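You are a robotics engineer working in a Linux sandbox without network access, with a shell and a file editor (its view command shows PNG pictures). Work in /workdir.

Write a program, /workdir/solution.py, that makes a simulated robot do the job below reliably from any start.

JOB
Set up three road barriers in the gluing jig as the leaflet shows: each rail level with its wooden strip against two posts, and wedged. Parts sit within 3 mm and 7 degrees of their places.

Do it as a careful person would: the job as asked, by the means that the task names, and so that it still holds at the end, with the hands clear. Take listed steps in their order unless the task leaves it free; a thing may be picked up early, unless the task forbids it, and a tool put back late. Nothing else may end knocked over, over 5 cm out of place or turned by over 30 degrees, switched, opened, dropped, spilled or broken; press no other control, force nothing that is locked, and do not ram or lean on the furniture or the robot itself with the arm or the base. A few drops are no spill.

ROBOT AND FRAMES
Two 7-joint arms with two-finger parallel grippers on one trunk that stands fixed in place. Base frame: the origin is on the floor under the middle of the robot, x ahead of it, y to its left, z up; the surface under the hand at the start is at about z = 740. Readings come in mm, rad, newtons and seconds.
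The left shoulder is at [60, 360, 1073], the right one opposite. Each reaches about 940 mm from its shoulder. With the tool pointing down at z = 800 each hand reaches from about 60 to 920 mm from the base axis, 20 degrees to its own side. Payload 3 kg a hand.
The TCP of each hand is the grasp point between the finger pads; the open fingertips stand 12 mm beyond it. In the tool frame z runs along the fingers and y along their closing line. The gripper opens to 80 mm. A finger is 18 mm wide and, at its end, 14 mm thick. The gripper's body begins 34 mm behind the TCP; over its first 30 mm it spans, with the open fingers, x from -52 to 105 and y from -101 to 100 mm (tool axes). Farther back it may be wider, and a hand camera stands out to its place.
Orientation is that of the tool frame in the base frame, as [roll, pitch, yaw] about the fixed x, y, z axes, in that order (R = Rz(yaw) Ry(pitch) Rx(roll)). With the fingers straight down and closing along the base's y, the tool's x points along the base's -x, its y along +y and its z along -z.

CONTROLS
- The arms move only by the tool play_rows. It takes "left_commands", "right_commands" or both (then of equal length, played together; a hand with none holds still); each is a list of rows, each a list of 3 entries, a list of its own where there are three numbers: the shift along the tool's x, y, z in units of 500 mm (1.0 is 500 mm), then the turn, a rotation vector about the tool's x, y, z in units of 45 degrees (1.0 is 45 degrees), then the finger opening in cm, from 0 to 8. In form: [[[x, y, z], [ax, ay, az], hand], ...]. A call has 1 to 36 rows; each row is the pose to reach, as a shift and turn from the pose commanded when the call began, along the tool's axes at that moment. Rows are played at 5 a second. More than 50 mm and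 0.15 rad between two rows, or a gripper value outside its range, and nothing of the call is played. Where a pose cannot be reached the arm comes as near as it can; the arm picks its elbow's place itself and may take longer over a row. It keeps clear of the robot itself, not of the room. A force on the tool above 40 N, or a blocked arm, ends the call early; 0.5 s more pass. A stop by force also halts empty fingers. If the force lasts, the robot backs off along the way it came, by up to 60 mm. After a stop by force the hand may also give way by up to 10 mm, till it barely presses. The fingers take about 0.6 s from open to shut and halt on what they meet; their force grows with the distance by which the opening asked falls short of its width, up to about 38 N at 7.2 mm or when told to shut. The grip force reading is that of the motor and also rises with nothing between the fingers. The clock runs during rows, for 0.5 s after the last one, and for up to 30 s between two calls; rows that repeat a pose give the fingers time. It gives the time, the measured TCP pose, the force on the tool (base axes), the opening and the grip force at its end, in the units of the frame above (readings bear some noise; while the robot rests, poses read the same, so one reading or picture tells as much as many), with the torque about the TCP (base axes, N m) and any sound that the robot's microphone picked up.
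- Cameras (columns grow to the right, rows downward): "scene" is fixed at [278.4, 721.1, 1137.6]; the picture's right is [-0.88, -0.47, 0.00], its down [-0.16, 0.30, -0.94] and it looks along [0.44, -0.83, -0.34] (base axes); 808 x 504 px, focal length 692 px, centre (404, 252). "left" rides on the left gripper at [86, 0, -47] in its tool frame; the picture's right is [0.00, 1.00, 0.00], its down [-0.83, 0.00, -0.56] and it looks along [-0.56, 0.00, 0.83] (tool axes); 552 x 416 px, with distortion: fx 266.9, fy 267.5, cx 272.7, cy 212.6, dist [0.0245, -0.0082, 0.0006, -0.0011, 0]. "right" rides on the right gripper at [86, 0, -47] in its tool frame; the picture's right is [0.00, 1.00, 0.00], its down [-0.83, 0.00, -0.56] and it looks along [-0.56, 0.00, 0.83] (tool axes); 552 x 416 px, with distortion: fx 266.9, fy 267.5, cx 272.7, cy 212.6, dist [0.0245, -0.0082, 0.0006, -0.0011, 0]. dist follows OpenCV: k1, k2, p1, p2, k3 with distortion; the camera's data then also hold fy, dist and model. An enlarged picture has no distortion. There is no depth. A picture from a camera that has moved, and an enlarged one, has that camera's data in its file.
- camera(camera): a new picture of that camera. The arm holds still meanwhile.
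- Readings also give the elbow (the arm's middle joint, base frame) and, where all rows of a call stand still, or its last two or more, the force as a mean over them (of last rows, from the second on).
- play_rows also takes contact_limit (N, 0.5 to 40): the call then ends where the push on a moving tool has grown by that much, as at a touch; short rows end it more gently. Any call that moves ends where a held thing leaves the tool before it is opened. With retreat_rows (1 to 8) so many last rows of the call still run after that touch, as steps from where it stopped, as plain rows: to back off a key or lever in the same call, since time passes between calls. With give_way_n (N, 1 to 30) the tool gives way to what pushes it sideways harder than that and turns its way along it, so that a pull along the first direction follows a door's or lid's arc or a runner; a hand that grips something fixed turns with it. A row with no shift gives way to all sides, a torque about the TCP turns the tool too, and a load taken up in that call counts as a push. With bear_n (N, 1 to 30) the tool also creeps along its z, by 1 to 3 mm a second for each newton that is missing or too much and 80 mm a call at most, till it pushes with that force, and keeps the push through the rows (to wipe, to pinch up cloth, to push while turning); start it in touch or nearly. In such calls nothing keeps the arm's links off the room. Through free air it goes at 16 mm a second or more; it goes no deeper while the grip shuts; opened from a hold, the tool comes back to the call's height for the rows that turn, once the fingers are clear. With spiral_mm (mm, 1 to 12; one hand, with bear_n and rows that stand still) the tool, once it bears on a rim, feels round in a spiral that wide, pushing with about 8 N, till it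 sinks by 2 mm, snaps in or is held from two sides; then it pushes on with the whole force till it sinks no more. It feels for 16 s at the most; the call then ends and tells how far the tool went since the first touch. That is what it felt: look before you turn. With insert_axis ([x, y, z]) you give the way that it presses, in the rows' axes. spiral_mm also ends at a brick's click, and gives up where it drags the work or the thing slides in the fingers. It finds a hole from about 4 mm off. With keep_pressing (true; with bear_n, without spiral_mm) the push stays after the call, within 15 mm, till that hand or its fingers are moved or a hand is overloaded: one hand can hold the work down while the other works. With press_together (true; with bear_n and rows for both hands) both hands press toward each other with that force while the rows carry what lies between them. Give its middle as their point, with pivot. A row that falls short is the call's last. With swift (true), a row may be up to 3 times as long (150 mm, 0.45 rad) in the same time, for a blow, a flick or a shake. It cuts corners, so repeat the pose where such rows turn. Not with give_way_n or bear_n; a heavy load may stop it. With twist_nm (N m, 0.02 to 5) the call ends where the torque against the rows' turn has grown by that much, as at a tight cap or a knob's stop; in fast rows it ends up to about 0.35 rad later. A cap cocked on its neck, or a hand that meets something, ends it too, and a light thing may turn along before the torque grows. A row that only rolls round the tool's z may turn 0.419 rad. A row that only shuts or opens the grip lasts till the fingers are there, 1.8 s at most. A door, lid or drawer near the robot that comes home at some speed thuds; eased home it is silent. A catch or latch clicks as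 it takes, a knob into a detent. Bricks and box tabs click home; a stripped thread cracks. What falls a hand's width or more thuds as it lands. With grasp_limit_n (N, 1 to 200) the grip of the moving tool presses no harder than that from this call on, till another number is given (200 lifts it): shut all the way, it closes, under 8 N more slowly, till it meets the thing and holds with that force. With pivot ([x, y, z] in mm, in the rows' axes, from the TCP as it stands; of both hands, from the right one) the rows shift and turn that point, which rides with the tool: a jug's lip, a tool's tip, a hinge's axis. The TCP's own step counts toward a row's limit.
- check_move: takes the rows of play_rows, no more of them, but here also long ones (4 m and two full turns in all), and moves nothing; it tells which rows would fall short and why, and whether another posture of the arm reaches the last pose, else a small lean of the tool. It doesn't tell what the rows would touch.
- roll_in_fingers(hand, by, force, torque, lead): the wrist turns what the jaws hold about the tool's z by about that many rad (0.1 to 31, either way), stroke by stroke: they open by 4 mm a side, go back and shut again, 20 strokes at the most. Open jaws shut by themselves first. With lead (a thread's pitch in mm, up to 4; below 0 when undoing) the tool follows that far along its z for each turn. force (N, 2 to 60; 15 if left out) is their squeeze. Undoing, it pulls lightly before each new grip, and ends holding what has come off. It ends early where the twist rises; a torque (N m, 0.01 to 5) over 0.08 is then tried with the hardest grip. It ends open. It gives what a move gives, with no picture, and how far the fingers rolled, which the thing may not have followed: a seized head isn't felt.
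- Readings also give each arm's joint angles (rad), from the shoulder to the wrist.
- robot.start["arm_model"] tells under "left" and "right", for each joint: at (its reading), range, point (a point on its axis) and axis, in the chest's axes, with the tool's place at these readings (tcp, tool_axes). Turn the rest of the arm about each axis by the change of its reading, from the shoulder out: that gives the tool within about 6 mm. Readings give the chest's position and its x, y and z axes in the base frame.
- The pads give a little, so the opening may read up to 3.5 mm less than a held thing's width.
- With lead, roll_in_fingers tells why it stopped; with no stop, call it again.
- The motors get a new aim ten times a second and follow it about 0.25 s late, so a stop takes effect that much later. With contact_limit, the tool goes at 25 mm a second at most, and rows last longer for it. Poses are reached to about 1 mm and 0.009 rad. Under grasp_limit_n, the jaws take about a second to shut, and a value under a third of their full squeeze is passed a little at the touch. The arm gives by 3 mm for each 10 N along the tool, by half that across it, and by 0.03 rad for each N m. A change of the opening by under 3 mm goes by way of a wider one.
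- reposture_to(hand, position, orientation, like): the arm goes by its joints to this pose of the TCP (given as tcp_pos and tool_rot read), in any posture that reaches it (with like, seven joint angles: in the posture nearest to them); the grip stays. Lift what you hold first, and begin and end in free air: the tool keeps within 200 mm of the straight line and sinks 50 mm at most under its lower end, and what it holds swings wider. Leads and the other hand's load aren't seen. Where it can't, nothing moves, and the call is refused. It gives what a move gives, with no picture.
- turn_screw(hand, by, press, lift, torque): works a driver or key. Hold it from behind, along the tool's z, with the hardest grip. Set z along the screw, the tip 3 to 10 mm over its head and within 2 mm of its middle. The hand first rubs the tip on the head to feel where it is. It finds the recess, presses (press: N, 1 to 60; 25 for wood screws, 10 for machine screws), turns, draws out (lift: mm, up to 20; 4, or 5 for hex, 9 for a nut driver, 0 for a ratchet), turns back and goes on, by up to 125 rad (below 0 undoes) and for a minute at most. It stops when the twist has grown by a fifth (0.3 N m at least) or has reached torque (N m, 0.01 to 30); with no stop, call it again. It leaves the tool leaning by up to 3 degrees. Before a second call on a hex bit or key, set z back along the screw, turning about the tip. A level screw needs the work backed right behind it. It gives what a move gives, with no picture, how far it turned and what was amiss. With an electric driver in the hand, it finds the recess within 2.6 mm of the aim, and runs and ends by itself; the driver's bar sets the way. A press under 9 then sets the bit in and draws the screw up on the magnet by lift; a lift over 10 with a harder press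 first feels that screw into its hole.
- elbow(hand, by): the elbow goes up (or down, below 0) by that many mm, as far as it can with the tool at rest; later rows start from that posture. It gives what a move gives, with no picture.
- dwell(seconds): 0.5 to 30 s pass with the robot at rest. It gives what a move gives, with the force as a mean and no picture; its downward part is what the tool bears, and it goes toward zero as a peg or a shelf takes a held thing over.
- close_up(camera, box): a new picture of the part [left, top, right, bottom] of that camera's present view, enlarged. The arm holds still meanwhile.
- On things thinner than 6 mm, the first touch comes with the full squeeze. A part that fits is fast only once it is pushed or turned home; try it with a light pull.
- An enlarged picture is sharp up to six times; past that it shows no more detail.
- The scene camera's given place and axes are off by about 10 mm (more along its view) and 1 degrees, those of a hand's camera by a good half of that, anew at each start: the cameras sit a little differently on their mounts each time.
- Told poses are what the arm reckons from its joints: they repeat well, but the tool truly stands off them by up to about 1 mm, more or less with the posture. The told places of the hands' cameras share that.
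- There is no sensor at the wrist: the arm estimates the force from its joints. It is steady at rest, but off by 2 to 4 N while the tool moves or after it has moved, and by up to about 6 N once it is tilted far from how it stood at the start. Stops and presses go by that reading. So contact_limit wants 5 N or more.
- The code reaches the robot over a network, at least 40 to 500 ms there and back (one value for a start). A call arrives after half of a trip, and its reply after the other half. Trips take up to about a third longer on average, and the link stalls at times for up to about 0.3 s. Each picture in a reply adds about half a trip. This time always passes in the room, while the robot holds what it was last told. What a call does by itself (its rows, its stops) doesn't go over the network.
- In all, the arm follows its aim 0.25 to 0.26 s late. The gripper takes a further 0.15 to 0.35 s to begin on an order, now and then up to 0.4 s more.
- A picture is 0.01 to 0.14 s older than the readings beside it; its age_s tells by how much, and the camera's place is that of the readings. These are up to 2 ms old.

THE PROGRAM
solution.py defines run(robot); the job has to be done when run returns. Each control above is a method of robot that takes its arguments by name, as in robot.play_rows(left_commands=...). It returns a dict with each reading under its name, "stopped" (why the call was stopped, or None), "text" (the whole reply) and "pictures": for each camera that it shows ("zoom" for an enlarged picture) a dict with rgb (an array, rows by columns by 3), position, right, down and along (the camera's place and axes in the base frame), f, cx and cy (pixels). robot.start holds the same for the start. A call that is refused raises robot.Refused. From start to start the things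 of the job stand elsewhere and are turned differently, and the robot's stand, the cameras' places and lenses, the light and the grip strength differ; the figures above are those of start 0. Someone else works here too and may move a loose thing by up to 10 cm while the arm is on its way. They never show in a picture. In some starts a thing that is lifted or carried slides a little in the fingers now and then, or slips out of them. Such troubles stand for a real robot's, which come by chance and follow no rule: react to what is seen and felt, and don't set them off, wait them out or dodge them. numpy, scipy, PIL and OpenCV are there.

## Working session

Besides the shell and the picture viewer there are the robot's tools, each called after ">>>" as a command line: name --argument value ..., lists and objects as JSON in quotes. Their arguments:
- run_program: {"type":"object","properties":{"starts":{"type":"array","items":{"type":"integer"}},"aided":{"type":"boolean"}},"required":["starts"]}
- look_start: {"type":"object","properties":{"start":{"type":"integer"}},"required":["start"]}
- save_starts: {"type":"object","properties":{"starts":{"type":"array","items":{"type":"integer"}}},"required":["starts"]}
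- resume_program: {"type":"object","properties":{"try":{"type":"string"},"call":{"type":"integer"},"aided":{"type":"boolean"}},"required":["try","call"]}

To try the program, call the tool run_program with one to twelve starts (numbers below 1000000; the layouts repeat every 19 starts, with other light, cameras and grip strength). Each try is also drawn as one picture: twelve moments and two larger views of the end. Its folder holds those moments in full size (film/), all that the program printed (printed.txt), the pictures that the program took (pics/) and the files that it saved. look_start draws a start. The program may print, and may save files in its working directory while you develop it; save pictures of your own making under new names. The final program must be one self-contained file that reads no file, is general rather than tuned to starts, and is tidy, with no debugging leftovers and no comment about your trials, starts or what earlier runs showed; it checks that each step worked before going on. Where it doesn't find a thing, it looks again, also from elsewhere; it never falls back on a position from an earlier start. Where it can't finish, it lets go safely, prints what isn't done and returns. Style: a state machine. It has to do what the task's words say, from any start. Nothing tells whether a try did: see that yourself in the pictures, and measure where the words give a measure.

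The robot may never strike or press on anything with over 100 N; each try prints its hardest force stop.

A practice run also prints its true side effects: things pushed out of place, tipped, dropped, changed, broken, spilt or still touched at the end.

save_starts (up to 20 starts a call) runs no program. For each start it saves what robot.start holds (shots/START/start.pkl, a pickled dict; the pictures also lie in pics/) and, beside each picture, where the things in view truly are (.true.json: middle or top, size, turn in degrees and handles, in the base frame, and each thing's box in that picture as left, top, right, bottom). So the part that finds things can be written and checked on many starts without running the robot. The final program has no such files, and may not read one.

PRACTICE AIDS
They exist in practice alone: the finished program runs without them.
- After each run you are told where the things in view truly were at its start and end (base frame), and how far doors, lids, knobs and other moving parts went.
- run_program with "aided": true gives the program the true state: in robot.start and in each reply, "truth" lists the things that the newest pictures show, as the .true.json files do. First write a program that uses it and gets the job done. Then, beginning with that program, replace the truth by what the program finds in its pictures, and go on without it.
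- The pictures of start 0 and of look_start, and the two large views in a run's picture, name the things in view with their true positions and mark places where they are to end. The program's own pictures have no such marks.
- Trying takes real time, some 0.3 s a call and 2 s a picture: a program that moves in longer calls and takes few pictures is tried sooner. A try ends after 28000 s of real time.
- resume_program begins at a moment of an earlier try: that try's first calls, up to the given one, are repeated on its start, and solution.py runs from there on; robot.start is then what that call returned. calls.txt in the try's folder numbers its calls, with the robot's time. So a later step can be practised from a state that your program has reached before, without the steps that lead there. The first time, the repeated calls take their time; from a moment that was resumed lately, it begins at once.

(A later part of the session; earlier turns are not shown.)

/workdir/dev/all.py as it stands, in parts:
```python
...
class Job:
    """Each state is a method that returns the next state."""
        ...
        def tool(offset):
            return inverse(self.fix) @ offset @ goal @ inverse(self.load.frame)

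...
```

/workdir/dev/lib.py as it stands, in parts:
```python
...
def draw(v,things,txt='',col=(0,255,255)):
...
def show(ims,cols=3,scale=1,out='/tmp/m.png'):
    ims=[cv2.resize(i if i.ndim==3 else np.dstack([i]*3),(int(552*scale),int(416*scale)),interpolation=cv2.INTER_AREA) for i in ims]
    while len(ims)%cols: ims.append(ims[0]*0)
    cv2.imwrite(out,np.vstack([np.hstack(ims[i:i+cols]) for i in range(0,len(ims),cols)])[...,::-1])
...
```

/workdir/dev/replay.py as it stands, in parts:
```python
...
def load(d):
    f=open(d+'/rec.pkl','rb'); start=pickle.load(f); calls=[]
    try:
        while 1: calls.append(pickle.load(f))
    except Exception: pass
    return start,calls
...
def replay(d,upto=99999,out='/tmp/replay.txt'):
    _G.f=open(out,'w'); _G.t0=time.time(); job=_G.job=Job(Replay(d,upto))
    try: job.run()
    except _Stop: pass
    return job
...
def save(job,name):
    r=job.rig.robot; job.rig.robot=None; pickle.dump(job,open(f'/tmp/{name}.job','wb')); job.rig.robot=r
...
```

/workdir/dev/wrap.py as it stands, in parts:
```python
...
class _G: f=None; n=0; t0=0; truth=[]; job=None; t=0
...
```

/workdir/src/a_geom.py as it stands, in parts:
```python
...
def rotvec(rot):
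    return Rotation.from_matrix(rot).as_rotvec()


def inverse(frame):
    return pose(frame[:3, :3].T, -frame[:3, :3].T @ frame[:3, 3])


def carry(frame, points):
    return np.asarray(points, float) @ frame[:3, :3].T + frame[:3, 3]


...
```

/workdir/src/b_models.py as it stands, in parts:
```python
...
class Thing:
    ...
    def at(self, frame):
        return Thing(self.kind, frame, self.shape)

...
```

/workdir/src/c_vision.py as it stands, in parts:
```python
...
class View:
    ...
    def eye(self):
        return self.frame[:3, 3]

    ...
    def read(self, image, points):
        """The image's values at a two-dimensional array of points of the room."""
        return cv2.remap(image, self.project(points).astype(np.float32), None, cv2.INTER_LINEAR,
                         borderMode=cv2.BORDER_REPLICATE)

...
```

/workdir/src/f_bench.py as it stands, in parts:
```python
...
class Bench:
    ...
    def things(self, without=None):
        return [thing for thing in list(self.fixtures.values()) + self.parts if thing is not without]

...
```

```bash
cd /workdir; cat dev/build.sh dev/wrap.py dev/replay.py dev/lib.py dev/ed.py; ls runs runs/009_start8; sed -n 100,175p runs/009_start8/log.txt | cut -c1-250
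```

```text
#!/bin/bash
# dev/build.sh            -> clean solution.py ;  dev/build.sh dev [STOP_AT] -> with logging harness
cd /workdir
if [ "$1" = dev ]; then (cat src/*.py; echo; echo "STOP_AT='$2'"; cat dev/wrap.py) > solution.py; else cat src/*.py > solution.py; fi
python3 -m py_compile solution.py && rm -rf __pycache__


# ======== development harness
import pickle as _pk, time as _tm, traceback as _tb, zlib as _zl
np.set_printoptions(suppress=True, precision=2, linewidth=220)
_KINDS={'large barrier post':'post','large barrier rail':'rail','red wedge':'wedge','finished sample barrier':'sample','gluing jig':'jig','post board':'post board','rail board':'rail board','barrier leaflet':'leaflet'}
class _Stop(Exception): pass
class _G: f=None; n=0; t0=0; truth=[]; job=None; t=0
def _log(*a): print('%3d %4.0f'%(_G.n,_tm.time()-_G.t0),*a,file=_G.f,flush=True)
def _desc(t):
    if t is None: return 'None'
    s='%s %s tilt %.1f yaw %.1f'%(t.kind,t.middle.round(1),tilt(t.frame),heading(t.frame[:,1])-90)
    c=[(np.linalg.norm(np.array(u['centre'])-t.middle),i) for i,u in enumerate(_G.truth) if _KINDS.get(u['name'])==t.kind]
    if c:
        u=_G.truth[min(c)[1]]; s+=' | true d %.1f tilt %s yaw %s'%(min(c)[0],u['tilt'],u['yaw']+90)
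    return s
class _Rec:
    def __init__(s,r):
        s.r=r; s.start=r.start; s.Refused=r.Refused; s.f=open('rec.pkl','wb'); _pk.dump(dict(r.start),s.f); _G.truth=r.start.get('truth',[])
    def __getattr__(s,name):
        def call(**k):
            out=getattr(s.r,name)(**k); _G.n+=1; _G.truth=out.get('truth',_G.truth)
            o=dict(out); o['pictures']={c:dict(p,rgb=cv2.imencode('.png',p['rgb'])[1]) for c,p in out.get('pictures',{}).items()}
            _pk.dump((name,k,o),s.f); s.f.flush()
            return out
        return call
def _hook(cls,name,fmt,before=False):
    f=getattr(cls,name)
    def g(self,*a,**k):
        if before: _log(fmt(self,*a))
        r=f(self,*a,**k)
        if not before:
            m=fmt(self,r,*a)
            if m: _log('  ',m)
        return r
    g.__name__=name; setattr(cls,name,g)
def _state(n):
    def fmt(self):
        if n==STOP_AT: raise _Stop
        p=self.plan
        return n.upper()+(' %s %s cost %.0f grip %s w%.0f open %.0f lean %.0f place %s goal %s%s'%(p.hand,_desc(p.part),p.cost,p.grip.frame[:3,3].round(0),p.grip.width,p.opening,180-tilt(p.part.frame@p.grip.frame),p.place,p.goal[:3,3].round(0),' HANDOVER' if p.taker else '') if n=='fetch' else '')
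    return fmt
for _n in 'calibrate find_fixtures survey search choose fetch hand_over set_down set_in verify inspect recover put_away finish'.split(): _hook(Job,_n,_state(_n),True)
_bf=best_fit
def best_fit(guesses,views,*a,**k):
    r=_bf(guesses,views,*a,**k)
    import sys
    who=sys._getframe(1).f_code.co_name
    if who not in('refit',) and not(who=='look_over_jig' and r[1]<.1) and not(who=='sight_jig' and r[1]>.6): _log('    ',who,'%.2f'%r[1],_desc(r[0]),'moved %.1f %.1f'%miss(r[0].kind,r[0].frame,guesses[0].frame))
    return r
_hook(Bench,'recognise',lambda s,r,kind,v,p,*a:'recognise %s at %s: %.2f %s'%(kind,p.mean(0).round(),r[1],_desc(r[0])))
_hook(Job,'recheck',lambda s,r,h,p:'recheck %s %.2f %s'%(r,judge(p,p.views[-1:],s.bench.things(p))[0],_desc(p)))
_hook(Rig,'feel',lambda s,r,h,g,l:'feel %s %s short %s F %s w %.1f'%(h,r and s.readings['stopped'][:60],(s.reading(h)-g[-1])[:3,3].round(1),s.force(h),s.width(h)))
_hook(Rig,'grip',lambda s,r,h,o:o<80 and 'grip %s %.1f -> %.1f F %s'%(h,o,s.width(h),s.force(h)))
_ti=Trouble.__init__
def _tinit(s,m): _log('TROUBLE',m); _ti(s,m)
Trouble.__init__=_tinit
def run(robot):
    _G.f=open('log.txt','w'); _G.t0=_tm.time(); job=_G.job=Job(_Rec(robot))
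    try: job.run()
    except _Stop: pass
    except Exception: _log(_tb.format_exc()); print('CRASH',_tb.format_exc()[-300:])
    for t in job.bench.things(): _log('END',_desc(t),job.bench.place_of(t))
    for h,m in job.rig.mounts.items(): _log('mount',h,m[:3,3],np.degrees(rotvec(m[:3,:3])))
    print('real s',round(_tm.time()-_G.t0),'troubles',job.troubles)
"""replay a recorded run: exec this, then job=replay('runs/xxx', upto=N); hooks log to /tmp/replay.txt"""
exec(open('/workdir/dev/lib.py').read())
STOP_AT=''
exec(compile(open('/workdir/dev/wrap.py').read(),'/workdir/dev/wrap.py','exec'))
def load(d):
    f=open(d+'/rec.pkl','rb'); start=pickle.load(f); calls=[]
    try:
        while 1: calls.append(pickle.load(f))
    except Exception: pass
    return start,calls
def decode(o): return dict(o,pictures={c:dict(p,rgb=cv2.imdecode(p['rgb'],-1)) for c,p in o['pictures'].items()})
class Replay:
    class Refused(Exception): pass
    def __init__(s,d,upto): s.start,s.calls=load(d); s.upto=min(upto,len(s.calls)); _G.n=0; _G.truth=s.start.get('truth',[])
    def __getattr__(s,name):
        def call(**k):
            if _G.n>=s.upto: raise _Stop
            n,k0,o=s.calls[_G.n]
            if n!=name: print('diverged at',_G.n,n,name); raise _Stop
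            _G.n+=1; _G.truth=o.get('truth',_G.truth)
            return decode(o)
        return call
def replay(d,upto=99999,out='/tmp/replay.txt'):
    _G.f=open(out,'w'); _G.t0=time.time(); job=_G.job=Job(Replay(d,upto))
    try: job.run()
    except _Stop: pass
    return job
import copy
def save(job,name):
    r=job.rig.robot; job.rig.robot=None; pickle.dump(job,open(f'/tmp/{name}.job','wb')); job.rig.robot=r
def restore(name): return pickle.load(open(f'/tmp/{name}.job','rb'))
def crop(v,im,P,half=70):
    c=v.project(np.array(P,float)).round().astype(int); h2=half*3//4
    c=np.clip(c,(half,h2),v.size-(half,h2)); return cv2.resize(im[c[1]-h2:c[1]+h2,c[0]-half:c[0]+half],(552,416),interpolation=cv2.INTER_CUBIC)
import sys,glob,pickle,time,os
exec(compile(''.join(open(f).read() for f in sorted(glob.glob('/workdir/src/*.py'))),'/workdir/dev/all.py','exec'))
open('/workdir/dev/all.py','w').write(''.join(open(f).read() for f in sorted(glob.glob('/workdir/src/*.py'))))
np.set_printoptions(suppress=True,precision=2,linewidth=200)
_dense={}
def draw(v,things,txt='',col=(0,255,255)):
    im=v.rgb.copy()
    for t in things:
        if id(t.shape) not in _dense: _dense[id(t.shape)]=Shape([(s.corners,s.material) for s in t.shape.solids],.3 if t.shape.radius<120 else 1.5,30)
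        sh=_dense[id(t.shape)]
        p=sh.points[~sh.hides(sh.points,carry(inverse(t.frame),v.eye))]
        uv=v.project(carry(t.frame,p)); uv=uv[v.covers(uv,1)].round().astype(int)
        im[uv[:,1],uv[:,0]]=col
    cv2.putText(im,txt,(3,14),0,.5,(255,255,0))
    return im
def show(ims,cols=3,scale=1,out='/tmp/m.png'):
    ims=[cv2.resize(i if i.ndim==3 else np.dstack([i]*3),(int(552*scale),int(416*scale)),interpolation=cv2.INTER_AREA) for i in ims]
    while len(ims)%cols: ims.append(ims[0]*0)
    cv2.imwrite(out,np.vstack([np.hstack(ims[i:i+cols]) for i in range(0,len(ims),cols)])[...,::-1])
KINDS={'large barrier post':'post','large barrier rail':'rail','red wedge':'wedge','finished sample barrier':'sample','gluing jig':'jig','post board':'post board','rail board':'rail board','barrier leaflet':'leaflet'}
def truths(s):
    seen={}
    for d in pickle.load(open(f'/workdir/runs/006_start{s}/log.pkl','rb')):
        for t in d['truth']:
            if 'centre' in t: seen[(t['name'],tuple(round(c/4) for c in t['centre']))]=t
    return list(seen.values())
def as_thing(t):
    k=KINDS[t['name']]; R=about(EZ,t['yaw']+90); th=Thing(k,pose(R,np.array(t['centre'])-R@SHAPES[k].middle)); th.tilt=t['tilt']
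    if not t['tilt'] and k!='rail': th.frame[2,3]=t['foot_top_z'][0]
    return th
def old_mount(s,h):
    P=pickle.load(open(f'/workdir/runs/006_start{s}/cal.pk','rb')); h=h[0]
    return pose(spin(np.array([P[h+k] for k in 'abc'])/200),[P[h+k] for k in 'xyz'])
def sub(f,*pairs):
    import glob
    p=glob.glob(f'/workdir/src/{f}_*.py')[0] if len(f)==1 else f
    s=open(p).read()
    for a,b in zip(pairs[::2],pairs[1::2]):
        assert s.count(a)==1,(s.count(a),a)
        s=s.replace(a,b)
    open(p,'w').write(s)
def between(f,a,b,new):
    import glob
    p=glob.glob(f'/workdir/src/{f}_*.py')[0]; s=open(p).read()
    assert s.count(a)==1,(s.count(a),a)
    i=s.index(a); j=s.index(b,i+1); open(p,'w').write(s[:i]+new+s[j:])
runs:
001_start0
003_start0
004_start4
005_start4
006_start0
006_start1
006_start2
006_start3
006_start4
006_start5
006_start6
006_start7
006_start8
007_start1
008_start1
009_start8

runs/009_start8:
calls.txt
film
film.png
log.txt
pics
printed.txt
rec.pkl
solution.py
127  148    feel left False short [ 0.   0.  -0.1] F [-0.1 -1.   1.1] w 22.0
128  149 SET_IN
131  155      register 0.88 jig [638.8 -70.7 766.5] tilt 0.1 yaw 0.2 | true d 3.7 tilt 0 yaw 0.0 moved 2.1 0.2
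131  155      measure_load 0.76 post [ 652.6 -139.3  837.6] tilt 2.0 yaw -0.0 | true d 1.7 tilt 3 yaw 0.0 moved 2.1 2.1
132  156    feel left False short [ 0.6 -0.2  0.5] F [0.  0.4 0.6] w 22.0
133  157      register 0.87 jig [638.8 -70.4 766.1] tilt 0.0 yaw 0.2 | true d 3.3 tilt 0 yaw 0.0 moved 1.7 0.0
133  157      measure_load 0.71 post [ 652.4 -140.   787.3] tilt 0.3 yaw 0.6 | true d 2.3 tilt 1 yaw 0.0 moved 0.6 0.5
134  158    feel left False short [ 0.2 -0.2  3.2] F [-0.9 -0.1  7.1] w 22.0
135  159      register 0.89 jig [639.  -70.4 766.4] tilt 0.1 yaw 0.2 | true d 3.6 tilt 0 yaw 0.0 moved 1.8 0.1
135  159      measure_load 0.77 post [ 652.2 -140.   779. ] tilt 1.5 yaw 0.3 | true d 3.2 tilt 1 yaw 0.0 moved 1.5 1.2
136  161    feel left False short [ 0.   0.5 -0.4] F [0.4 0.2 0.6] w 22.0
137  162      register 0.92 jig [638.7 -70.5 766.3] tilt 0.1 yaw 0.2 | true d 3.5 tilt 0 yaw 0.0 moved 1.9 0.1
137  162      measure_load 0.79 post [ 651.9 -138.7  810.1] tilt 0.6 yaw 0.1 | true d 1.4 tilt 1 yaw 0.0 moved 1.8 1.2
138  163    feel left False short [-0.2  0.4 -0.4] F [1.  0.5 1.2] w 22.0
139  164      register 0.88 jig [639.  -70.3 766.1] tilt 0.1 yaw 0.2 | true d 3.3 tilt 0 yaw 0.0 moved 1.6 0.1
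139  164      measure_load 0.74 post [ 651.8 -139.5  786.7] tilt 1.0 yaw 0.1 | true d 2.7 tilt 1 yaw 0.0 moved 1.0 1.1
140  165    feel left False short [ 0.6 -0.5  4.2] F [-1.1  1.   7.3] w 22.0
141  166      register 0.89 jig [639.2 -70.5 766.3] tilt 0.1 yaw 0.2 | true d 3.4 tilt 0 yaw 0.0 moved 1.7 0.1
141  166      measure_load 0.79 post [ 652.3 -139.   777. ] tilt 0.8 yaw 0.2 | true d 1.1 tilt 1 yaw 0.0 moved 1.8 1.0
142  167 TROUBLE the left arm fell short of its aim
142  167 RECOVER
143  169 TROUBLE the left arm fell short of its aim
143  169 RECOVER
144  169    feel left False short [1.  0.4 0.6] F [0.7 1.3 0.9] w 30.1
144  169 PUT_AWAY
144  169 SET_DOWN
146  172      measure_load 0.00 post [438.3  21.  846.5] tilt 3.0 yaw -119.9 | true d 276.1 tilt 0 yaw 0.0 moved 5.6 3.0
146  173      measure_load 0.07 post [449.1  15.2 860.1] tilt 34.1 yaw -119.6 | true d 268.4 tilt 0 yaw 0.0 moved 18.3 31.1
146  173 TROUBLE the post is not seen in the fingers
146  173 RECOVER
147  173    feel left False short [ 0.5 -0.   0.4] F [0.9 0.5 0.4] w 30.1
147  173 PUT_AWAY
147  174 SET_DOWN
149  175      measure_load 0.00 post [438.5  20.9 846. ] tilt 1.7 yaw -120.0 | true d 275.8 tilt 0 yaw 0.0 moved 5.8 1.7
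149  175      measure_load 0.07 post [445.5  17.4 857.4] tilt 37.6 yaw -119.3 | true d 271.6 tilt 0 yaw 0.0 moved 13.8 35.9
149  175 TROUBLE the post is not seen in the fingers
149  175 RECOVER
150  176    feel left False short [ 0.4 -0.2 -0.3] F [ 1.7 -0.4  0.2] w 30.1
150  176 PUT_AWAY
150  176 SET_DOWN
152  177      measure_load 0.00 post [438.6  20.4 845.4] tilt 0.6 yaw -120.0 | true d 275.3 tilt 0 yaw 0.0 moved 4.9 0.6
152  178      measure_load 0.06 post [446.7  16.8 857.1] tilt 47.9 yaw -119.0 | true d 270.2 tilt 0 yaw 0.0 moved 14.7 47.2
152  178 TROUBLE the post is not seen in the fingers
152  178 RECOVER
153  178    feel left False short [ 0.4 -0.2  0.3] F [2.4 0.2 0.5] w 30.1
153  178 PUT_AWAY
153  178 SET_DOWN
155  179      measure_load 0.00 post [438.3  20.6 846.4] tilt 2.6 yaw -119.9 | true d 275.9 tilt 0 yaw 0.0 moved 6.0 2.7
155  180      measure_load 0.05 post [442.1  18.9 856. ] tilt 19.8 yaw -120.0 | true d 274.6 tilt 0 yaw 0.0 moved 10.4 17.2
155  180 TROUBLE the post is not seen in the fingers
155  180 RECOVER
156  180    feel left False short [ 0.3 -0.4 -0. ] F [ 2.1 -0.6  0.7] w 30.1
156  180 PUT_AWAY
156  180 SET_DOWN
158  181      measure_load 0.00 post [438.6  20.3 846.2] tilt 3.1 yaw -120.0 | true d 275.4 tilt 0 yaw 0.0 moved 5.8 3.2
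158  182      measure_load 0.07 post [445.1  17.1 857.7] tilt 36.7 yaw -119.3 | true d 271.8 tilt 0 yaw 0.0 moved 13.6 33.6
158  182 TROUBLE the post is not seen in the fingers
158  182 RECOVER
159  182    feel left False short [ 0.2 -0.4  0.1] F [1.5 0.1 0.4] w 30.1
159  182 PUT_AWAY
159  182 SET_DOWN
161  183      measure_load 0.00 post [438.1  20.4 846. ] tilt 1.6 yaw -120.0 | true d 275.8 tilt 0 yaw 0.0 moved 5.4 1.7
161  184      measure_load 0.06 post [444.7  17.3 857.6] tilt 38.7 yaw -119.3 | true d 272.1 tilt 0 yaw 0.0 moved 13.8 37.0
161  184 TROUBLE the post is not seen in the fingers
161  184 RECOVER
162  184    feel left False short [ 0.  -0.   0.6] F [1.7 0.7 1. ] w 30.1
162  184 PUT_AWAY
162  184 SET_DOWN
164  186      measure_load 0.00 post [438.5  20.  846.1] tilt 3.0 yaw -119.9 | true d 275.3 tilt 0 yaw 0.0 moved 5.5 3.0
164  186      measure_load 0.07 post [444.8  17.1 857.7] tilt 38.6 yaw -119.2 | true d 272.0 tilt 0 yaw 0.0 moved 13.6 35.5
164  186 TROUBLE the post is not seen in the fingers
164  186 RECOVER
165  186    feel left False short [ 0.3 -0.3 -0. ] F [0.7 0.2 1.4] w 30.1
165  186 PUT_AWAY
165  186 SET_DOWN
167  188      measure_load 0.00 post [439.   20.6 845.7] tilt 2.9 yaw -119.9 | true d 275.2 tilt 0 yaw 0.0 moved 5.5 3.0
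```

View /workdir/start0/pics/000_scene.png

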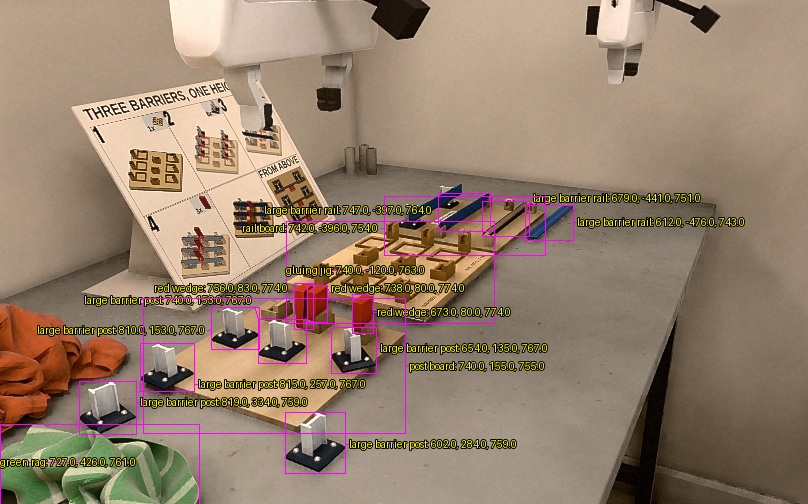

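```bash
cd /workdir; export OMP_NUM_THREADS=1; sed -n 60,100p runs/009_start8/log.txt | cut -c1-220; cat > /tmp/t.py <<'E'
exec(open('/workdir/dev/replay.py').read())
start,calls=load('runs/009_start8')
for i in range(131,145):
    n,k,o=calls[i]
    if n=='play_rows':
        rows=k.get('left_commands') or k.get('right_commands')
        print(i+1,n,len(rows),np.array(rows[-1][0])*500,np.array(rows[-1][1])*45,rows[-1][2],{a:b for a,b in k.items() if 'comm' not in a})
        print('   ',o['t'],o['left_tcp_pos'],o['left_tool_rot'],o['left_force'],o['left_grip_width'],o['left_joint angles'],o['left_elbow'],o['stopped'])
print(calls[141][2]['text'])
print(calls[142][2]['text'])
E
python3 /tmp/t.py
```

```text
 93  107      register 0.86 jig [640.2 -69.4 766. ] tilt 0.0 yaw 0.2 | true d 3.1 tilt 0 yaw 0.0 moved 0.5 0.1
 93  107      measure_load 0.77 post [ 716.1 -138.8  812. ] tilt 0.0 yaw 0.1 | true d 0.3 tilt 1 yaw 0.0 moved 0.8 0.5
 94  108    feel right False short [ 0.  -0.9  0.3] F [0.  2.5 2. ] w 22.0
 95  109      register 0.90 jig [640.4 -69.6 765.9] tilt 0.1 yaw 0.2 | true d 2.9 tilt 0 yaw 0.0 moved 0.6 0.1
 95  109      measure_load 0.76 post [ 716.7 -139.8  787. ] tilt 0.0 yaw 0.0 | true d 1.2 tilt 1 yaw 0.0 moved 0.3 0.0
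 96  110    feel right stopped in row 3 (right hand): the force on the tool changed short [ 0.1 -0.3  1.9] F [-0.7  1.5  2. ] w 22.0
 97  111      register 0.92 jig [640.2 -69.5 765.7] tilt 0.1 yaw 0.2 | true d 2.7 tilt 0 yaw 0.0 moved 0.3 0.1
 97  111      measure_load 0.76 post [ 716.6 -140.2  777.4] tilt 2.0 yaw 0.2 | true d 1.9 tilt 1 yaw 0.0 moved 1.4 2.1
 98  112    grip right 29.9 -> 30.1 F [-0.7  1.4  1.7]
 99  113    feel right False short [-0.6 -0.5 -0.5] F [0.5 0.6 1.3] w 30.1
101  115 VERIFY
102  115      register 0.93 jig [640.1 -69.5 765.9] tilt 0.0 yaw 0.2 | true d 2.9 tilt 0 yaw 0.0 moved 0.3 0.0
102  115      verify 0.82 post [ 716.6 -139.5  777.1] tilt 0.5 yaw 0.2 | true d 1.3 tilt 0 yaw 0.0 moved 1.2 0.5
102  115 CHOOSE
102  116 FETCH left post [644.1 237.5 766.6] tilt 0.0 yaw -234.6 | true d 1.8 tilt 0 yaw 125.0 cost 6 grip [ 0.  1. 33.] w22 open 36 lean 10 place 1 goal [716.   1. 757.]
105  121    recheck True 0.86 post [644.6 235.6 766.6] tilt 0.0 yaw -234.8 | true d 0.6 tilt 0 yaw 125.0
106  122    grip left 36.5 -> 36.0 F [ 1.3 -0.6  0.5]
107  123    feel left False short [ 0.3 -0.5 -0.5] F [ 0.7 -0.3  1.4] w 36.0
108  125    grip left 0.0 -> 22.0 F [ 1.  -0.5  1.3]
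109  126    feel left False short [-0.3  0.  -0.5] F [-0.7 -0.6  0.3] w 22.0
110  127 SET_IN
112  131      register 0.68 jig [640.2 -69.2 766.6] tilt 0.1 yaw 0.4 | true d 3.7 tilt 0 yaw 0.0 moved 1.0 0.3
112  131      measure_load 0.84 post [715.8   0.9 838.4] tilt 1.1 yaw -0.1 | true d 1.2 tilt 0 yaw 0.0 moved 1.3 1.1
113  133    feel left False short [-0.1 -0.3  0.8] F [0.4 0.1 2. ] w 22.0
114  134      register 0.83 jig [640.2 -70.6 766.4] tilt 0.1 yaw 0.3 | true d 3.4 tilt 0 yaw 0.0 moved 1.6 0.2
114  134      measure_load 0.77 post [715.5   1.7 786. ] tilt 0.7 yaw -0.1 | true d 0.5 tilt 0 yaw 0.0 moved 0.8 0.9
115  135    feel left stopped in row 3 (left hand): the force on the tool changed  short [ 0.1 -0.2  1.7] F [ 0.4 -0.1  2.8] w 22.0
116  136      register 0.85 jig [640.2 -70.7 766.6] tilt 0.0 yaw 0.3 | true d 3.7 tilt 0 yaw 0.0 moved 1.8 0.1
116  136      measure_load 0.82 post [715.8   0.6 775.7] tilt 0.7 yaw 0.3 | true d 0.5 tilt 0 yaw 0.0 moved 0.2 0.8
117  137    grip left 29.9 -> 30.1 F [0.5 0.3 1.3]
118  138    feel left False short [ 0.4  0.1 -0.2] F [1.2 1.  1. ] w 30.1
120  140 VERIFY
121  141      register 0.75 jig [640.3 -69.9 766.5] tilt 0.0 yaw 0.3 | true d 3.5 tilt 0 yaw 0.0 moved 1.1 0.1
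121  141      verify 0.78 post [715.4   0.9 776.7] tilt 0.4 yaw 0.1 | true d 1.3 tilt 0 yaw 0.0 moved 0.8 0.4
121  141 CHOOSE
121  141 FETCH left post [505.2 349.7 758.7] tilt 0.0 yaw -187.4 | true d 1.1 tilt 0 yaw 172.0 cost 10 grip [ 0.  2. 33.] w22 open 36 lean 30 place 2 goal [ 652. -139.  757.]
123  144    recheck True 0.90 post [506.4 347.9 760.9] tilt 0.0 yaw -187.6 | true d 2.2 tilt 0 yaw 172.0
124  145    grip left 36.5 -> 36.9 F [ 0.9 -0.9  1.1]
125  146    feel left False short [-0.6 -0.2 -0.1] F [ 1.2 -1.6  1.6] w 36.9
126  147    grip left 0.0 -> 22.0 F [ 1.2 -1.5  1.5]
127  148    feel left False short [ 0.   0.  -0.1] F [-0.1 -1.   1.1] w 22.0
132 play_rows 6 [-25.07   1.01  45.12] [ 0.57 -1.91  0.21] 0.0 {'contact_limit': 7}
    181.5 [651.5, -138.6, 803.8] [-3.133, -0.496, -1.568] [0.0, 0.4, 0.6] 22.0 [0.457, 0.965, 0.265, 1.426, 0.387, 0.508, 1.841] [324.1, 205.9, 1187.9] None
134 play_rows 3 [-6.56  0.27 10.8 ] [0.1  0.34 0.37] 0.0 {'contact_limit': 10}
    183.0 [651.1, -138.0, 794.0] [-3.134, -0.494, -1.574] [-0.9, -0.1, 7.1] 22.0 [0.457, 0.986, 0.267, 1.412, 0.386, 0.51, 1.829] [325.9, 205.1, 1180.9] None
136 play_rows 4 [ 17.41  -0.47 -32.01] [0. 0. 0.] 0.0 {'contact_limit': 15}
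    185.3 [650.9, -137.3, 826.8] [-3.133, -0.494, -1.576] [0.4, 0.2, 0.6] 22.0 [0.456, 0.915, 0.262, 1.449, 0.389, 0.539, 1.845] [319.0, 209.1, 1203.1] None
138 play_rows 4 [-11.26   0.39  21.53] [0.33 0.12 0.23] 0.0 {'contact_limit': 7}
    187.4 [650.5, -137.6, 802.4] [-3.121, -0.501, -1.581] [1.0, 0.5, 1.2] 22.0 [0.436, 0.967, 0.291, 1.436, 0.365, 0.49, 1.836] [326.0, 208.8, 1187.0] None
140 play_rows 3 [-6.55 -0.1  10.65] [ 0.    1.09 -0.04] 0.0 {'contact_limit': 10}
    188.9 [651.5, -137.8, 794.3] [-3.119, -0.513, -1.583] [-1.1, 1.0, 7.3] 22.0 [0.429, 0.988, 0.302, 1.429, 0.374, 0.475, 1.815] [329.0, 209.9, 1181.1] None
142 play_rows 4 [0. 0. 0.] [0. 0. 0.] 2.9899999999999998 {}
    191.6 [651.4, -137.6, 794.6] [-3.117, -0.513, -1.585] [0.4, 1.5, 0.5] 30.1 [0.428, 0.986, 0.304, 1.433, 0.375, 0.471, 1.813] [329.1, 210.1, 1181.9] None
143 play_rows 8 [ 34.57  -1.51 -61.35] [0. 0. 0.] 2.9899999999999998 {'contact_limit': 15}
    195.0 [650.6, -137.0, 859.9] [-3.117, -0.513, -1.585] [0.6, 0.6, 0.2] 30.1 [0.428, 0.85, 0.291, 1.489, 0.379, 0.543, 1.854] [314.0, 218.1, 1222.1] None
144 play_rows 1 [ 2.52 -0.11 -4.47] [0. 0. 0.] 2.9899999999999998 {'contact_limit': 15}
    195.8 [651.6, -136.6, 865.6] [-3.117, -0.513, -1.585] [0.7, 1.3, 0.9] 30.1 [0.428, 0.841, 0.29, 1.491, 0.379, 0.552, 1.859] [312.9, 219.0, 1225.1] None
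145 play_rows 20 [-137.12  209.49  -73.48] [-58.61   1.55 104.78] 2.9899999999999998 {}
    200.6 [441.8, 19.1, 857.8] [-3.126, -0.501, 2.606] [1.7, 0.2, 1.8] 30.1 [0.22, 0.534, 0.511, 1.951, -0.15, 1.215, 0.291] [269.0, 272.1, 1308.0] None
t: 191.6
left_tcp_pos: [651.4, -137.6, 794.6]
left_tool_rot: [-3.117, -0.513, -1.585]
left_force: [0.4, 1.5, 0.5]
left_mean force: [0.36, 1.35, 0.58]
left_moment: [-0.27, -0.18, 0.23]
left_grip_width: 30.1
left_grasp_force: 0.1
left_joint angles: [0.428, 0.986, 0.304, 1.433, 0.375, 0.471, 1.813]
left_elbow: [329.1, 210.1, 1181.9]
right_tcp_pos: [429.7, -319.6, 1006.5]
right_tool_rot: [3.14, 0.171, -2.263]
right_force: [-1.0, -0.2, 2.6]
right_mean force: [-1.16, -0.13, 2.56]
right_moment: [0.12, -0.1, -0.29]
right_grip_width: 79.7
right_grasp_force: 0.0
right_joint angles: [-0.098, -0.524, 0.18, 2.789, 0.307, 0.775, -1.026]
right_elbow: [-26.1, -336.9, 1386.8]
left joints allow a turn about the tool's z of: [6.283, -0.524]
chest position: [0.1, -0.0, 1072.9]
chest axes: [[1.0, 0.0, 0.0], [0.0, 1.0, 0.0], [0.0, 0.0, 1.0]]
t: 195.0
left_tcp_pos: [650.6, -137.0, 859.9]
left_tool_rot: [-3.117, -0.513, -1.585]
left_force: [0.6, 0.6, 0.2]
left_moment: [-0.24, -0.12, -0.05]
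left_grip_width: 30.1
left_grasp_force: 0.1
left_joint angles: [0.428, 0.85, 0.291, 1.489, 0.379, 0.543, 1.854]
left_elbow: [314.0, 218.1, 1222.1]
right_tcp_pos: [429.7, -319.6, 1006.5]
right_tool_rot: [3.14, 0.171, -2.263]
right_force: [-0.9, 0.1, 2.1]
right_moment: [0.08, -0.1, -0.2]
right_grip_width: 79.7
right_grasp_force: 0.0
right_joint angles: [-0.098, -0.524, 0.18, 2.789, 0.307, 0.775, -1.026]
right_elbow: [-26.1, -336.9, 1386.8]
left joints allow a turn about the tool's z of: [6.283, -0.349]
chest position: [0.1, -0.0, 1072.9]
chest axes: [[1.0, 0.0, 0.0], [0.0, 1.0, 0.0], [0.0, 0.0, 1.0]]
```

```bash
cd /workdir; export OMP_NUM_THREADS=1; cat > /tmp/t.py <<'E'
exec(open('/workdir/dev/replay.py').read())
start,calls=load('runs/009_start8')
print(calls[139][2]['text']); print(calls[139][2].keys())
for i in list(range(84,121)):
    n,k,o=calls[i]
    if n=='play_rows':
        h='left' if 'left_commands' in k else 'right'
        rows=k[h+'_commands']
        print(i+1,n,len(rows),np.array(rows[-1][0])*500,np.array(rows[-1][1])*45,round(rows[-1][2],2),{a:b for a,b in k.items() if 'comm' not in a},o['t'],o[h+'_tcp_pos'],o[h+'_force'],o[h+'_grip_width'],o['stopped'])
E
python3 /tmp/t.py
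```

```text
t: 188.9
left_tcp_pos: [651.5, -137.8, 794.3]
left_tool_rot: [-3.119, -0.513, -1.583]
left_force: [-1.1, 1.0, 7.3]
left_moment: [-0.11, 0.1, 0.2]
left_grip_width: 22.0
left_grasp_force: 21.6
left_joint angles: [0.429, 0.988, 0.302, 1.429, 0.374, 0.475, 1.815]
left_elbow: [329.0, 209.9, 1181.1]
right_tcp_pos: [429.6, -319.5, 1006.6]
right_tool_rot: [3.14, 0.171, -2.263]
right_force: [-0.9, -0.3, 2.8]
right_moment: [0.12, -0.04, -0.31]
right_grip_width: 79.7
right_grasp_force: 0.1
right_joint angles: [-0.098, -0.524, 0.18, 2.789, 0.307, 0.775, -1.026]
right_elbow: [-26.1, -336.9, 1386.8]
left joints allow a turn about the tool's z of: [6.283, -0.524]
chest position: [-0.1, -0.0, 1072.9]
chest axes: [[1.0, 0.0, 0.0002], [0.0, 1.0, 0.0], [-0.0002, 0.0, 1.0]]
dict_keys(['stopped', 'text', 't', 'left_tcp_pos', 'left_tool_rot', 'left_force', 'left_moment', 'left_grip_width', 'left_grasp_force', 'left_joint angles', 'left_elbow', 'right_tcp_pos', 'right_tool_rot', 'right_force', 'right_moment', 'right_grip_width', 'right_grasp_force', 'right_joint angles', 'right_elbow', "left joints allow a turn about the tool's z of", 'chest position', 'chest axes', 'truth', 'pictures'])
85 play_rows 3 [  0.02   0.   -48.13] [ 0. -0. -0.] 0.0 {} 100.3 [570.4, 203.2, 855.5] [-1.4, -0.1, 1.6] 22.0 None
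86 play_rows 15 [ 335.32 -162.04    0.28] [ 0.   -0.05 -2.89] 0.0 {} 103.9 [717.0, -139.5, 855.5] [-1.8, 1.1, 1.3] 22.0 None
88 play_rows 6 [-0.33  0.13 55.69] [-0.48  1.38  0.07] 0.0 {'contact_limit': 7} 107.0 [716.8, -139.2, 799.5] [-1.5, 1.5, 2.2] 22.0 None
90 play_rows 3 [-0.64  0.21 11.61] [-0.03  0.16  0.25] 0.0 {'contact_limit': 10} 108.7 [716.2, -138.8, 792.7] [-1.7, 0.6, 2.2] 22.0 stopped in row 3 (right hand): the force on the tool changed by as much as was asked; the commanded pose now lies on the row's line, as far along as the tool got
92 play_rows 4 [  0.87   0.3  -32.73] [-0.  0.  0.] 0.0 {'contact_limit': 15} 110.9 [715.9, -138.9, 825.5] [-1.8, 0.4, 0.1] 22.0 None
94 play_rows 4 [-0.61 -0.31 25.63] [ 0.04 -0.14 -0.03] 0.0 {'contact_limit': 7} 112.9 [716.4, -139.5, 800.2] [0.0, 2.5, 2.0] 22.0 None
96 play_rows 3 [-0.63  0.04 11.99] [ 0.04 -0.08 -0.1 ] 0.0 {'contact_limit': 10} 114.7 [716.5, -138.8, 790.0] [-0.7, 1.5, 2.0] 22.0 stopped in row 3 (right hand): the force on the tool changed by as much as was asked; the commanded pose now lies on the row's line, as far along as the tool got
98 play_rows 4 [0. 0. 0.] [0. 0. 0.] 2.99 {} 116.8 [716.5, -138.8, 790.0] [-0.7, 1.4, 1.7] 30.1 None
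99 play_rows 4 [  0.   0. -30.] [-0.  0. -0.] 2.99 {'contact_limit': 12} 118.6 [716.1, -138.3, 819.5] [0.5, 0.6, 1.3] 30.1 None
100 play_rows 3 [  0.86   0.27 -34.99] [-0.  0. -0.] 2.99 {} 119.8 [716.6, -138.0, 854.8] [-1.6, 0.9, 2.4] 30.1 None
101 play_rows 4 [0. 0. 0.] [0. 0. 0.] 8.0 {} 121.8 [716.5, -137.9, 854.8] [-1.4, -0.4, 1.5] 79.7 None
103 play_rows 15 [ 185.83  287.79 -145.76] [  3.32 -10.94  39.77] 8.0 {} 126.5 [429.5, -319.7, 1006.6] [-1.0, 0.8, 1.5] 79.7 None
104 play_rows 14 [-169.03  100.11  193.59] [-14.68  -0.15 -84.17] 8.0 {} 129.9 [635.1, 230.6, 845.0] [1.0, -0.6, 0.8] 80.0 None
106 play_rows 4 [0. 0. 0.] [0. 0. 0.] 3.65 {} 131.9 [635.0, 230.7, 845.2] [1.3, -0.6, 0.5] 36.0 None
107 play_rows 8 [ 0.9  -1.94 64.7 ] [ 0.25 -0.01  0.29] 3.65 {'contact_limit': 6.5} 135.1 [644.4, 234.8, 781.0] [0.7, -0.3, 1.4] 36.0 None
108 play_rows 4 [0. 0. 0.] [0. 0. 0.] 0.0 {} 136.9 [644.2, 235.0, 781.2] [1.0, -0.5, 1.3] 22.0 None
109 play_rows 3 [ -4.5    0.   -25.61] [ 0. -0.  0.] 0.0 {'contact_limit': 12} 138.5 [643.9, 235.2, 806.9] [-0.7, -0.6, 0.3] 22.0 None
110 play_rows 3 [ -8.32   0.02 -47.34] [-0. -0. -0.] 0.0 {} 139.8 [643.8, 235.3, 854.7] [0.8, -0.6, 0.8] 22.0 None
111 play_rows 20 [  75.01 -232.17  -13.31] [ 21.67  -0.   123.17] 0.0 {} 144.5 [715.8, 1.4, 855.3] [0.5, 0.2, 1.2] 22.0 None
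113 play_rows 6 [ 9.38 -0.12 51.79] [ 0.29 -1.08 -0.27] 0.0 {'contact_limit': 7} 147.4 [715.6, 1.4, 803.5] [0.4, 0.1, 2.0] 22.0 None
115 play_rows 3 [ 0.95  0.28 11.28] [ 0.3   0.83 -0.24] 0.0 {'contact_limit': 10} 149.3 [716.0, 0.1, 793.3] [0.4, -0.1, 2.8] 22.0 stopped in row 3 (left hand): the force on the tool changed by as much as was asked; the commanded pose now lies on the row's line, as far along as the tool got
117 play_rows 4 [0. 0. 0.] [0. 0. 0.] 2.99 {} 151.4 [716.1, 0.1, 793.4] [0.5, 0.3, 1.3] 30.1 None
118 play_rows 4 [ -0.   0. -30.] [-0.  0. -0.] 2.99 {'contact_limit': 12} 153.2 [716.6, 5.7, 822.6] [1.2, 1.0, 1.0] 30.1 None
119 play_rows 3 [ -6.26  -0.33 -34.43] [ 0. -0.  0.] 2.99 {} 154.4 [716.1, 5.3, 858.2] [1.4, 0.5, 0.3] 30.1 None
120 play_rows 4 [0. 0. 0.] [0. 0. 0.] 8.0 {} 156.6 [716.3, 5.9, 857.6] [1.2, 1.1, -0.2] 80.0 None
```

```bash
cd /workdir; export OMP_NUM_THREADS=1; cat > /tmp/t.py <<'E'
exec(open('/workdir/dev/replay.py').read())
REC=[]
_ml=Job.measure_load
def ml(self,views):
    exp=self.load.at(views[0].tool@self.load.frame)
    r=_ml(self,views)
    tr=[u for u in _G.truth if 'post' in u['name'] and 'board' not in u['name']]
    u=min(tr,key=lambda u:np.linalg.norm(np.array(u['centre'])-r.middle))
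    REC.append((_G.n,views,exp,r,u,self.bench.things(),self.fix)); return r
Job.measure_load=ml
job=replay('runs/009_start8',141)
save(job,'s8')
pickle.dump(REC,open('/tmp/rec.pk','wb'))
for n,views,exp,r,u,th,fix in REC:
    L=inverse(views[0].tool)@r.frame
    print(n,r.middle,u['centre'],'fix',fix[:3,3]+(fix[:3,:3]-np.eye(3))@r.middle,'in hand',carry(L,r.shape.middle),np.degrees(rotvec(L[:3,:3])))
show([draw(v[0],[r],str(n)) for n,v,e,r,u,th,fix in REC[-6:]],3,.9)
E
rm -f /tmp/m.png; time python3 /tmp/t.py
```

```text
87 [ 717.15 -138.94  841.67] [717.0, -140.0, 841.0] fix [-0.28  0.31 -0.14] in hand [ 0.17 -0.23 13.66] [-126.22  126.35   -1.  ]
89 [ 717.1  -139.39  785.9 ] [717.0, -140.0, 785.0] fix [-0.25  0.38 -0.04] in hand [ 0.5  -0.26 13.52] [-125.96  126.55   -1.14]
91 [ 716.61 -139.59  779.47] [716.0, -139.0, 779.0] fix [-0.1   0.18 -0.1 ] in hand [ 0.97 -0.31 13.36] [-125.84  126.35   -1.63]
93 [ 716.12 -138.77  812.04] [716.0, -139.0, 812.0] fix [-0.31  0.14 -0.32] in hand [ 0.25 -0.21 13.6 ] [-126.02  126.68   -1.08]
95 [ 716.72 -139.75  786.96] [716.0, -140.0, 786.0] fix [-0.4   0.34 -0.13] in hand [ 0.53 -0.27 13.48] [-126.19  126.61   -1.14]
97 [ 716.58 -139.46  777.09] [716.0, -139.0, 776.0] fix [-0.24  0.22  0.07] in hand [ 1.03 -0.23 13.06] [-125.65  126.47   -1.78]
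112 [715.81   0.9  838.43] [716.0, 2.0, 838.0] fix [-0.   -0.52 -0.77] in hand [ 2.77  0.05 15.61] [-121.57 -121.5    11.96]
114 [715.54   1.71 786.03] [716.0, 2.0, 786.0] fix [-0.07  1.24 -0.7 ] in hand [ 2.31  0.08 16.22] [-121.86 -122.4    11.45]
116 [715.42   0.85 776.72] [716.0, 1.0, 776.0] fix [-0.08  1.29 -1.06] in hand [ 2.15 -0.3  15.24] [-122.14 -122.19   10.89]
131 [ 652.64 -139.34  837.55] [652.0, -139.0, 836.0] fix [ 0.98  1.33 -0.87] in hand [-5.75 -0.01 15.5 ] [-111.71  111.95  -28.54]
133 [ 652.35 -139.97  787.26] [652.0, -140.0, 785.0] fix [ 1.14  1.17 -0.47] in hand [-5.25  0.03 15.1 ] [-111.28  111.89  -29.07]
135 [ 652.21 -140.01  779.03] [652.0, -139.0, 776.0] fix [ 0.96  1.19 -0.86] in hand [-4.14 -0.08 14.13] [-110.37  111.33  -30.03]
137 [ 651.88 -138.65  810.09] [651.0, -139.0, 809.0] fix [ 1.21  1.21 -0.67] in hand [-5.58 -0.   15.28] [-111.18  112.17  -29.39]
139 [ 651.75 -139.5   786.67] [652.0, -139.0, 784.0] fix [ 1.    1.07 -0.55] in hand [-4.85  0.02 14.58] [-110.56  111.39  -30.35]
141 [ 652.33 -139.03  777.01] [652.0, -139.0, 776.0] fix [ 0.79  1.28 -0.72] in hand [-6.3   0.16 15.59] [-111.05  111.77  -29.1 ]
real	0m26.271s
user	0m25.180s
sys	0m1.067s
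```

View /tmp/m.png

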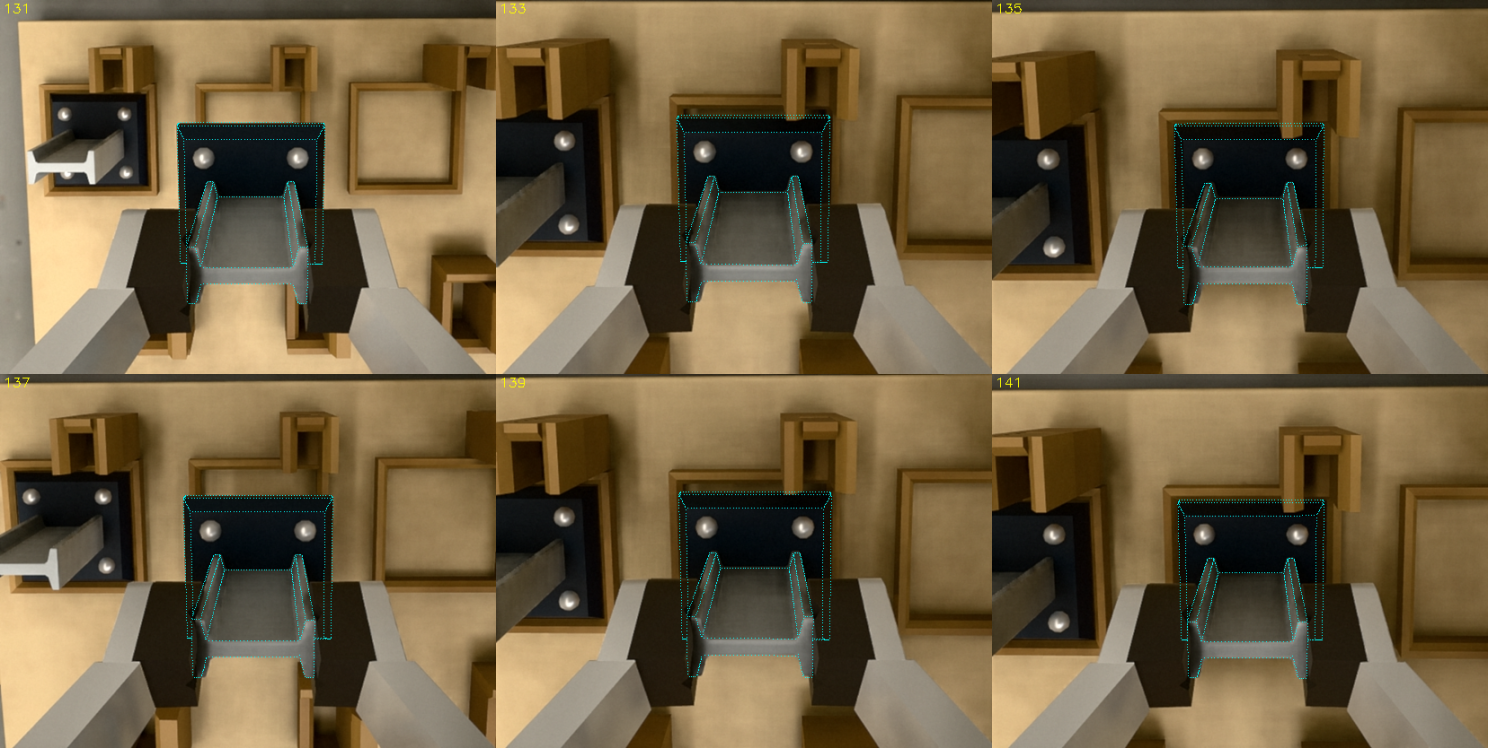

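```bash
cd /workdir; cat > solution.py <<'E'
import numpy as np
def post(o):
    return [(u['centre'],u['tilt'],u['yaw']) for u in o['truth'] if ('barrier post' in u['name'] and abs(u['centre'][1]+139)<20) or 'jig' in u['name']]
def run(robot):
    print(robot.start['right_tcp_pos'],robot.start['t'])
    o=robot.play_rows(right_commands=[[[0,0,0],[0,0,0],0]]*2,bear_n=9,spiral_mm=2,insert_axis=[0,0,1])
    print(o['right_tcp_pos'],o['right_force'],o['t'],o['stopped']); print([l for l in o['text'].split('\n') if not l.startswith(('left','right_','chest'))])
    o=robot.play_rows(right_commands=[[[0,0,0],[0,0,0],0]]*2)
    print(o['right_tcp_pos'],o['right_force'],o['t'],o['stopped'])
    print(post(robot.camera(camera='right')))
    o=robot.play_rows(right_commands=[[[0,0,0],[0,0,0],0]]*2,bear_n=9,spiral_mm=2,insert_axis=[0,0,1])
    print(o['right_tcp_pos'],o['right_force'],o['t'],o['stopped']); print([l for l in o['text'].split('\n') if not l.startswith(('left','right_','chest'))])
    o=robot.play_rows(right_commands=[[[0,0,0],[0,0,0],3]]*4)
    print(o['right_tcp_pos'],o['right_force'],o['t'],o['stopped'])
    o=robot.play_rows(right_commands=[[[0,0,-30/500],[0,0,0],3]]*2)
    print(o['right_tcp_pos'],o['right_force'],o['t'],o['stopped'])
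    print(post(robot.camera(camera='right')))
E
```

```text
(no output)
```

>>> resume_program --try "009_start8" --call 90 --aided true

```text
start 8: the program ran to its end; ended at 136 s after 7 calls; force stops 0; side effects: none; picture: runs/010_start8/film.png
truly, at the start (base frame, mm): gluing jig middle [640.0, -70.0, 763.0], turned -90.0 degrees; large barrier post middle [506.0, 349.0, 759.0], turned 82.0 degrees; large barrier post middle [570.0, 203.0, 767.0], turned -93.0 degrees; large barrier rail middle [477.0, -262.0, 743.0], turned -94.0 degrees; red wedge middle [573.0, 130.0, 774.0], turned -90.0 degrees; large barrier post middle [611.0, 382.0, 759.0], turned -137.0 degrees; large barrier post middle [645.0, 236.0, 767.0], turned 35.0 degrees; large barrier rail middle [603.0, -345.0, 764.0], turned -91.0 degrees; red wedge middle [638.0, 130.0, 774.0], turned -90.0 degrees; large barrier post middle [733.0, 376.0, 759.0], turned -34.0 degrees; large barrier post middle [775.0, 242.0, 759.0], turned -116.0 degrees; large barrier rail middle [648.0, -346.0, 764.0], turned -91.0 degrees; red wedge middle [774.0, 161.0, 766.0], turned -121.0 degrees; finished sample barrier middle [721.0, -347.0, 767.0], turned -91.0 degrees; rail board middle [643.0, -345.0, 754.0], turned -91.0 degrees; post board middle [640.0, 205.0, 755.0], turned -90.0 degrees
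truly, at the end (base frame, mm): gluing jig middle [640.0, -70.0, 763.0], turned -90.0 degrees; large barrier post middle [506.0, 349.0, 759.0], turned 82.0 degrees; large barrier post middle [715.0, -140.0, 776.0], turned -91.0 degrees; large barrier rail middle [477.0, -262.0, 743.0], turned -94.0 degrees; red wedge middle [573.0, 130.0, 774.0], turned -90.0 degrees; large barrier post middle [611.0, 382.0, 759.0], turned -137.0 degrees; large barrier post middle [645.0, 236.0, 767.0], turned 35.0 degrees; red wedge middle [638.0, 130.0, 774.0], turned -90.0 degrees; large barrier post middle [733.0, 376.0, 759.0], turned -34.0 degrees; large barrier post middle [775.0, 242.0, 759.0], turned -116.0 degrees; red wedge middle [774.0, 161.0, 766.0], turned -121.0 degrees; finished sample barrier middle [721.0, -347.0, 767.0], turned -91.0 degrees; rail board middle [643.0, -345.0, 754.0], turned -91.0 degrees; barrier leaflet middle [936.0, -27.0, 873.0], turned -96.0 degrees; green rag middle [627.0, 476.0, 761.0], its own corners [[631.0, 537.0, 742.0], [545.0, 501.0, 742.0], [701.0, 497.0, 764.0], [729.0, 489.0, 741.0]], 24% lying open; post board middle [640.0, 205.0, 755.0], turned -90.0 degrees
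[716.2, -139.1, 792.5] 108.7
[715.2, -139.7, 789.4] [-3.5, -4.6, 9.4] 126.0 None
['t: 126.0', "right joints allow a turn about the tool's z of: [3.665, -2.793]", 'the right tool went since the first touch: [-1.3, -0.6, -0.5]']
[715.3, -139.7, 789.4] [-3.4, -4.3, 9.1] 127.0 None
[([640.0, -70.0, 763.0], 0, -90.0), ([715.0, -140.0, 776.0], 0, -91.0)]
[714.7, -140.2, 789.8] [0.1, 2.1, 2.5] 132.9 stopped in row 2 (right hand): it sank and bears again, or is held from two sides; the commanded pose is now the measured one
['t: 132.9', "right joints allow a turn about the tool's z of: [3.665, -2.967]", 'the right tool went since the first touch: [-0.4, -0.8, 0.5]', 'stopped in row 2 (right hand): it sank and bears again, or is held from two sides; the commanded pose is now the measured one']
[714.7, -140.2, 789.8] [0.5, 0.9, 2.7] 134.7 None
[713.7, -139.4, 819.5] [-3.6, 1.4, 2.4] 135.7 None
[([640.0, -70.0, 763.0], 0, -90.0), ([715.0, -140.0, 776.0], 0, -91.0)]
```

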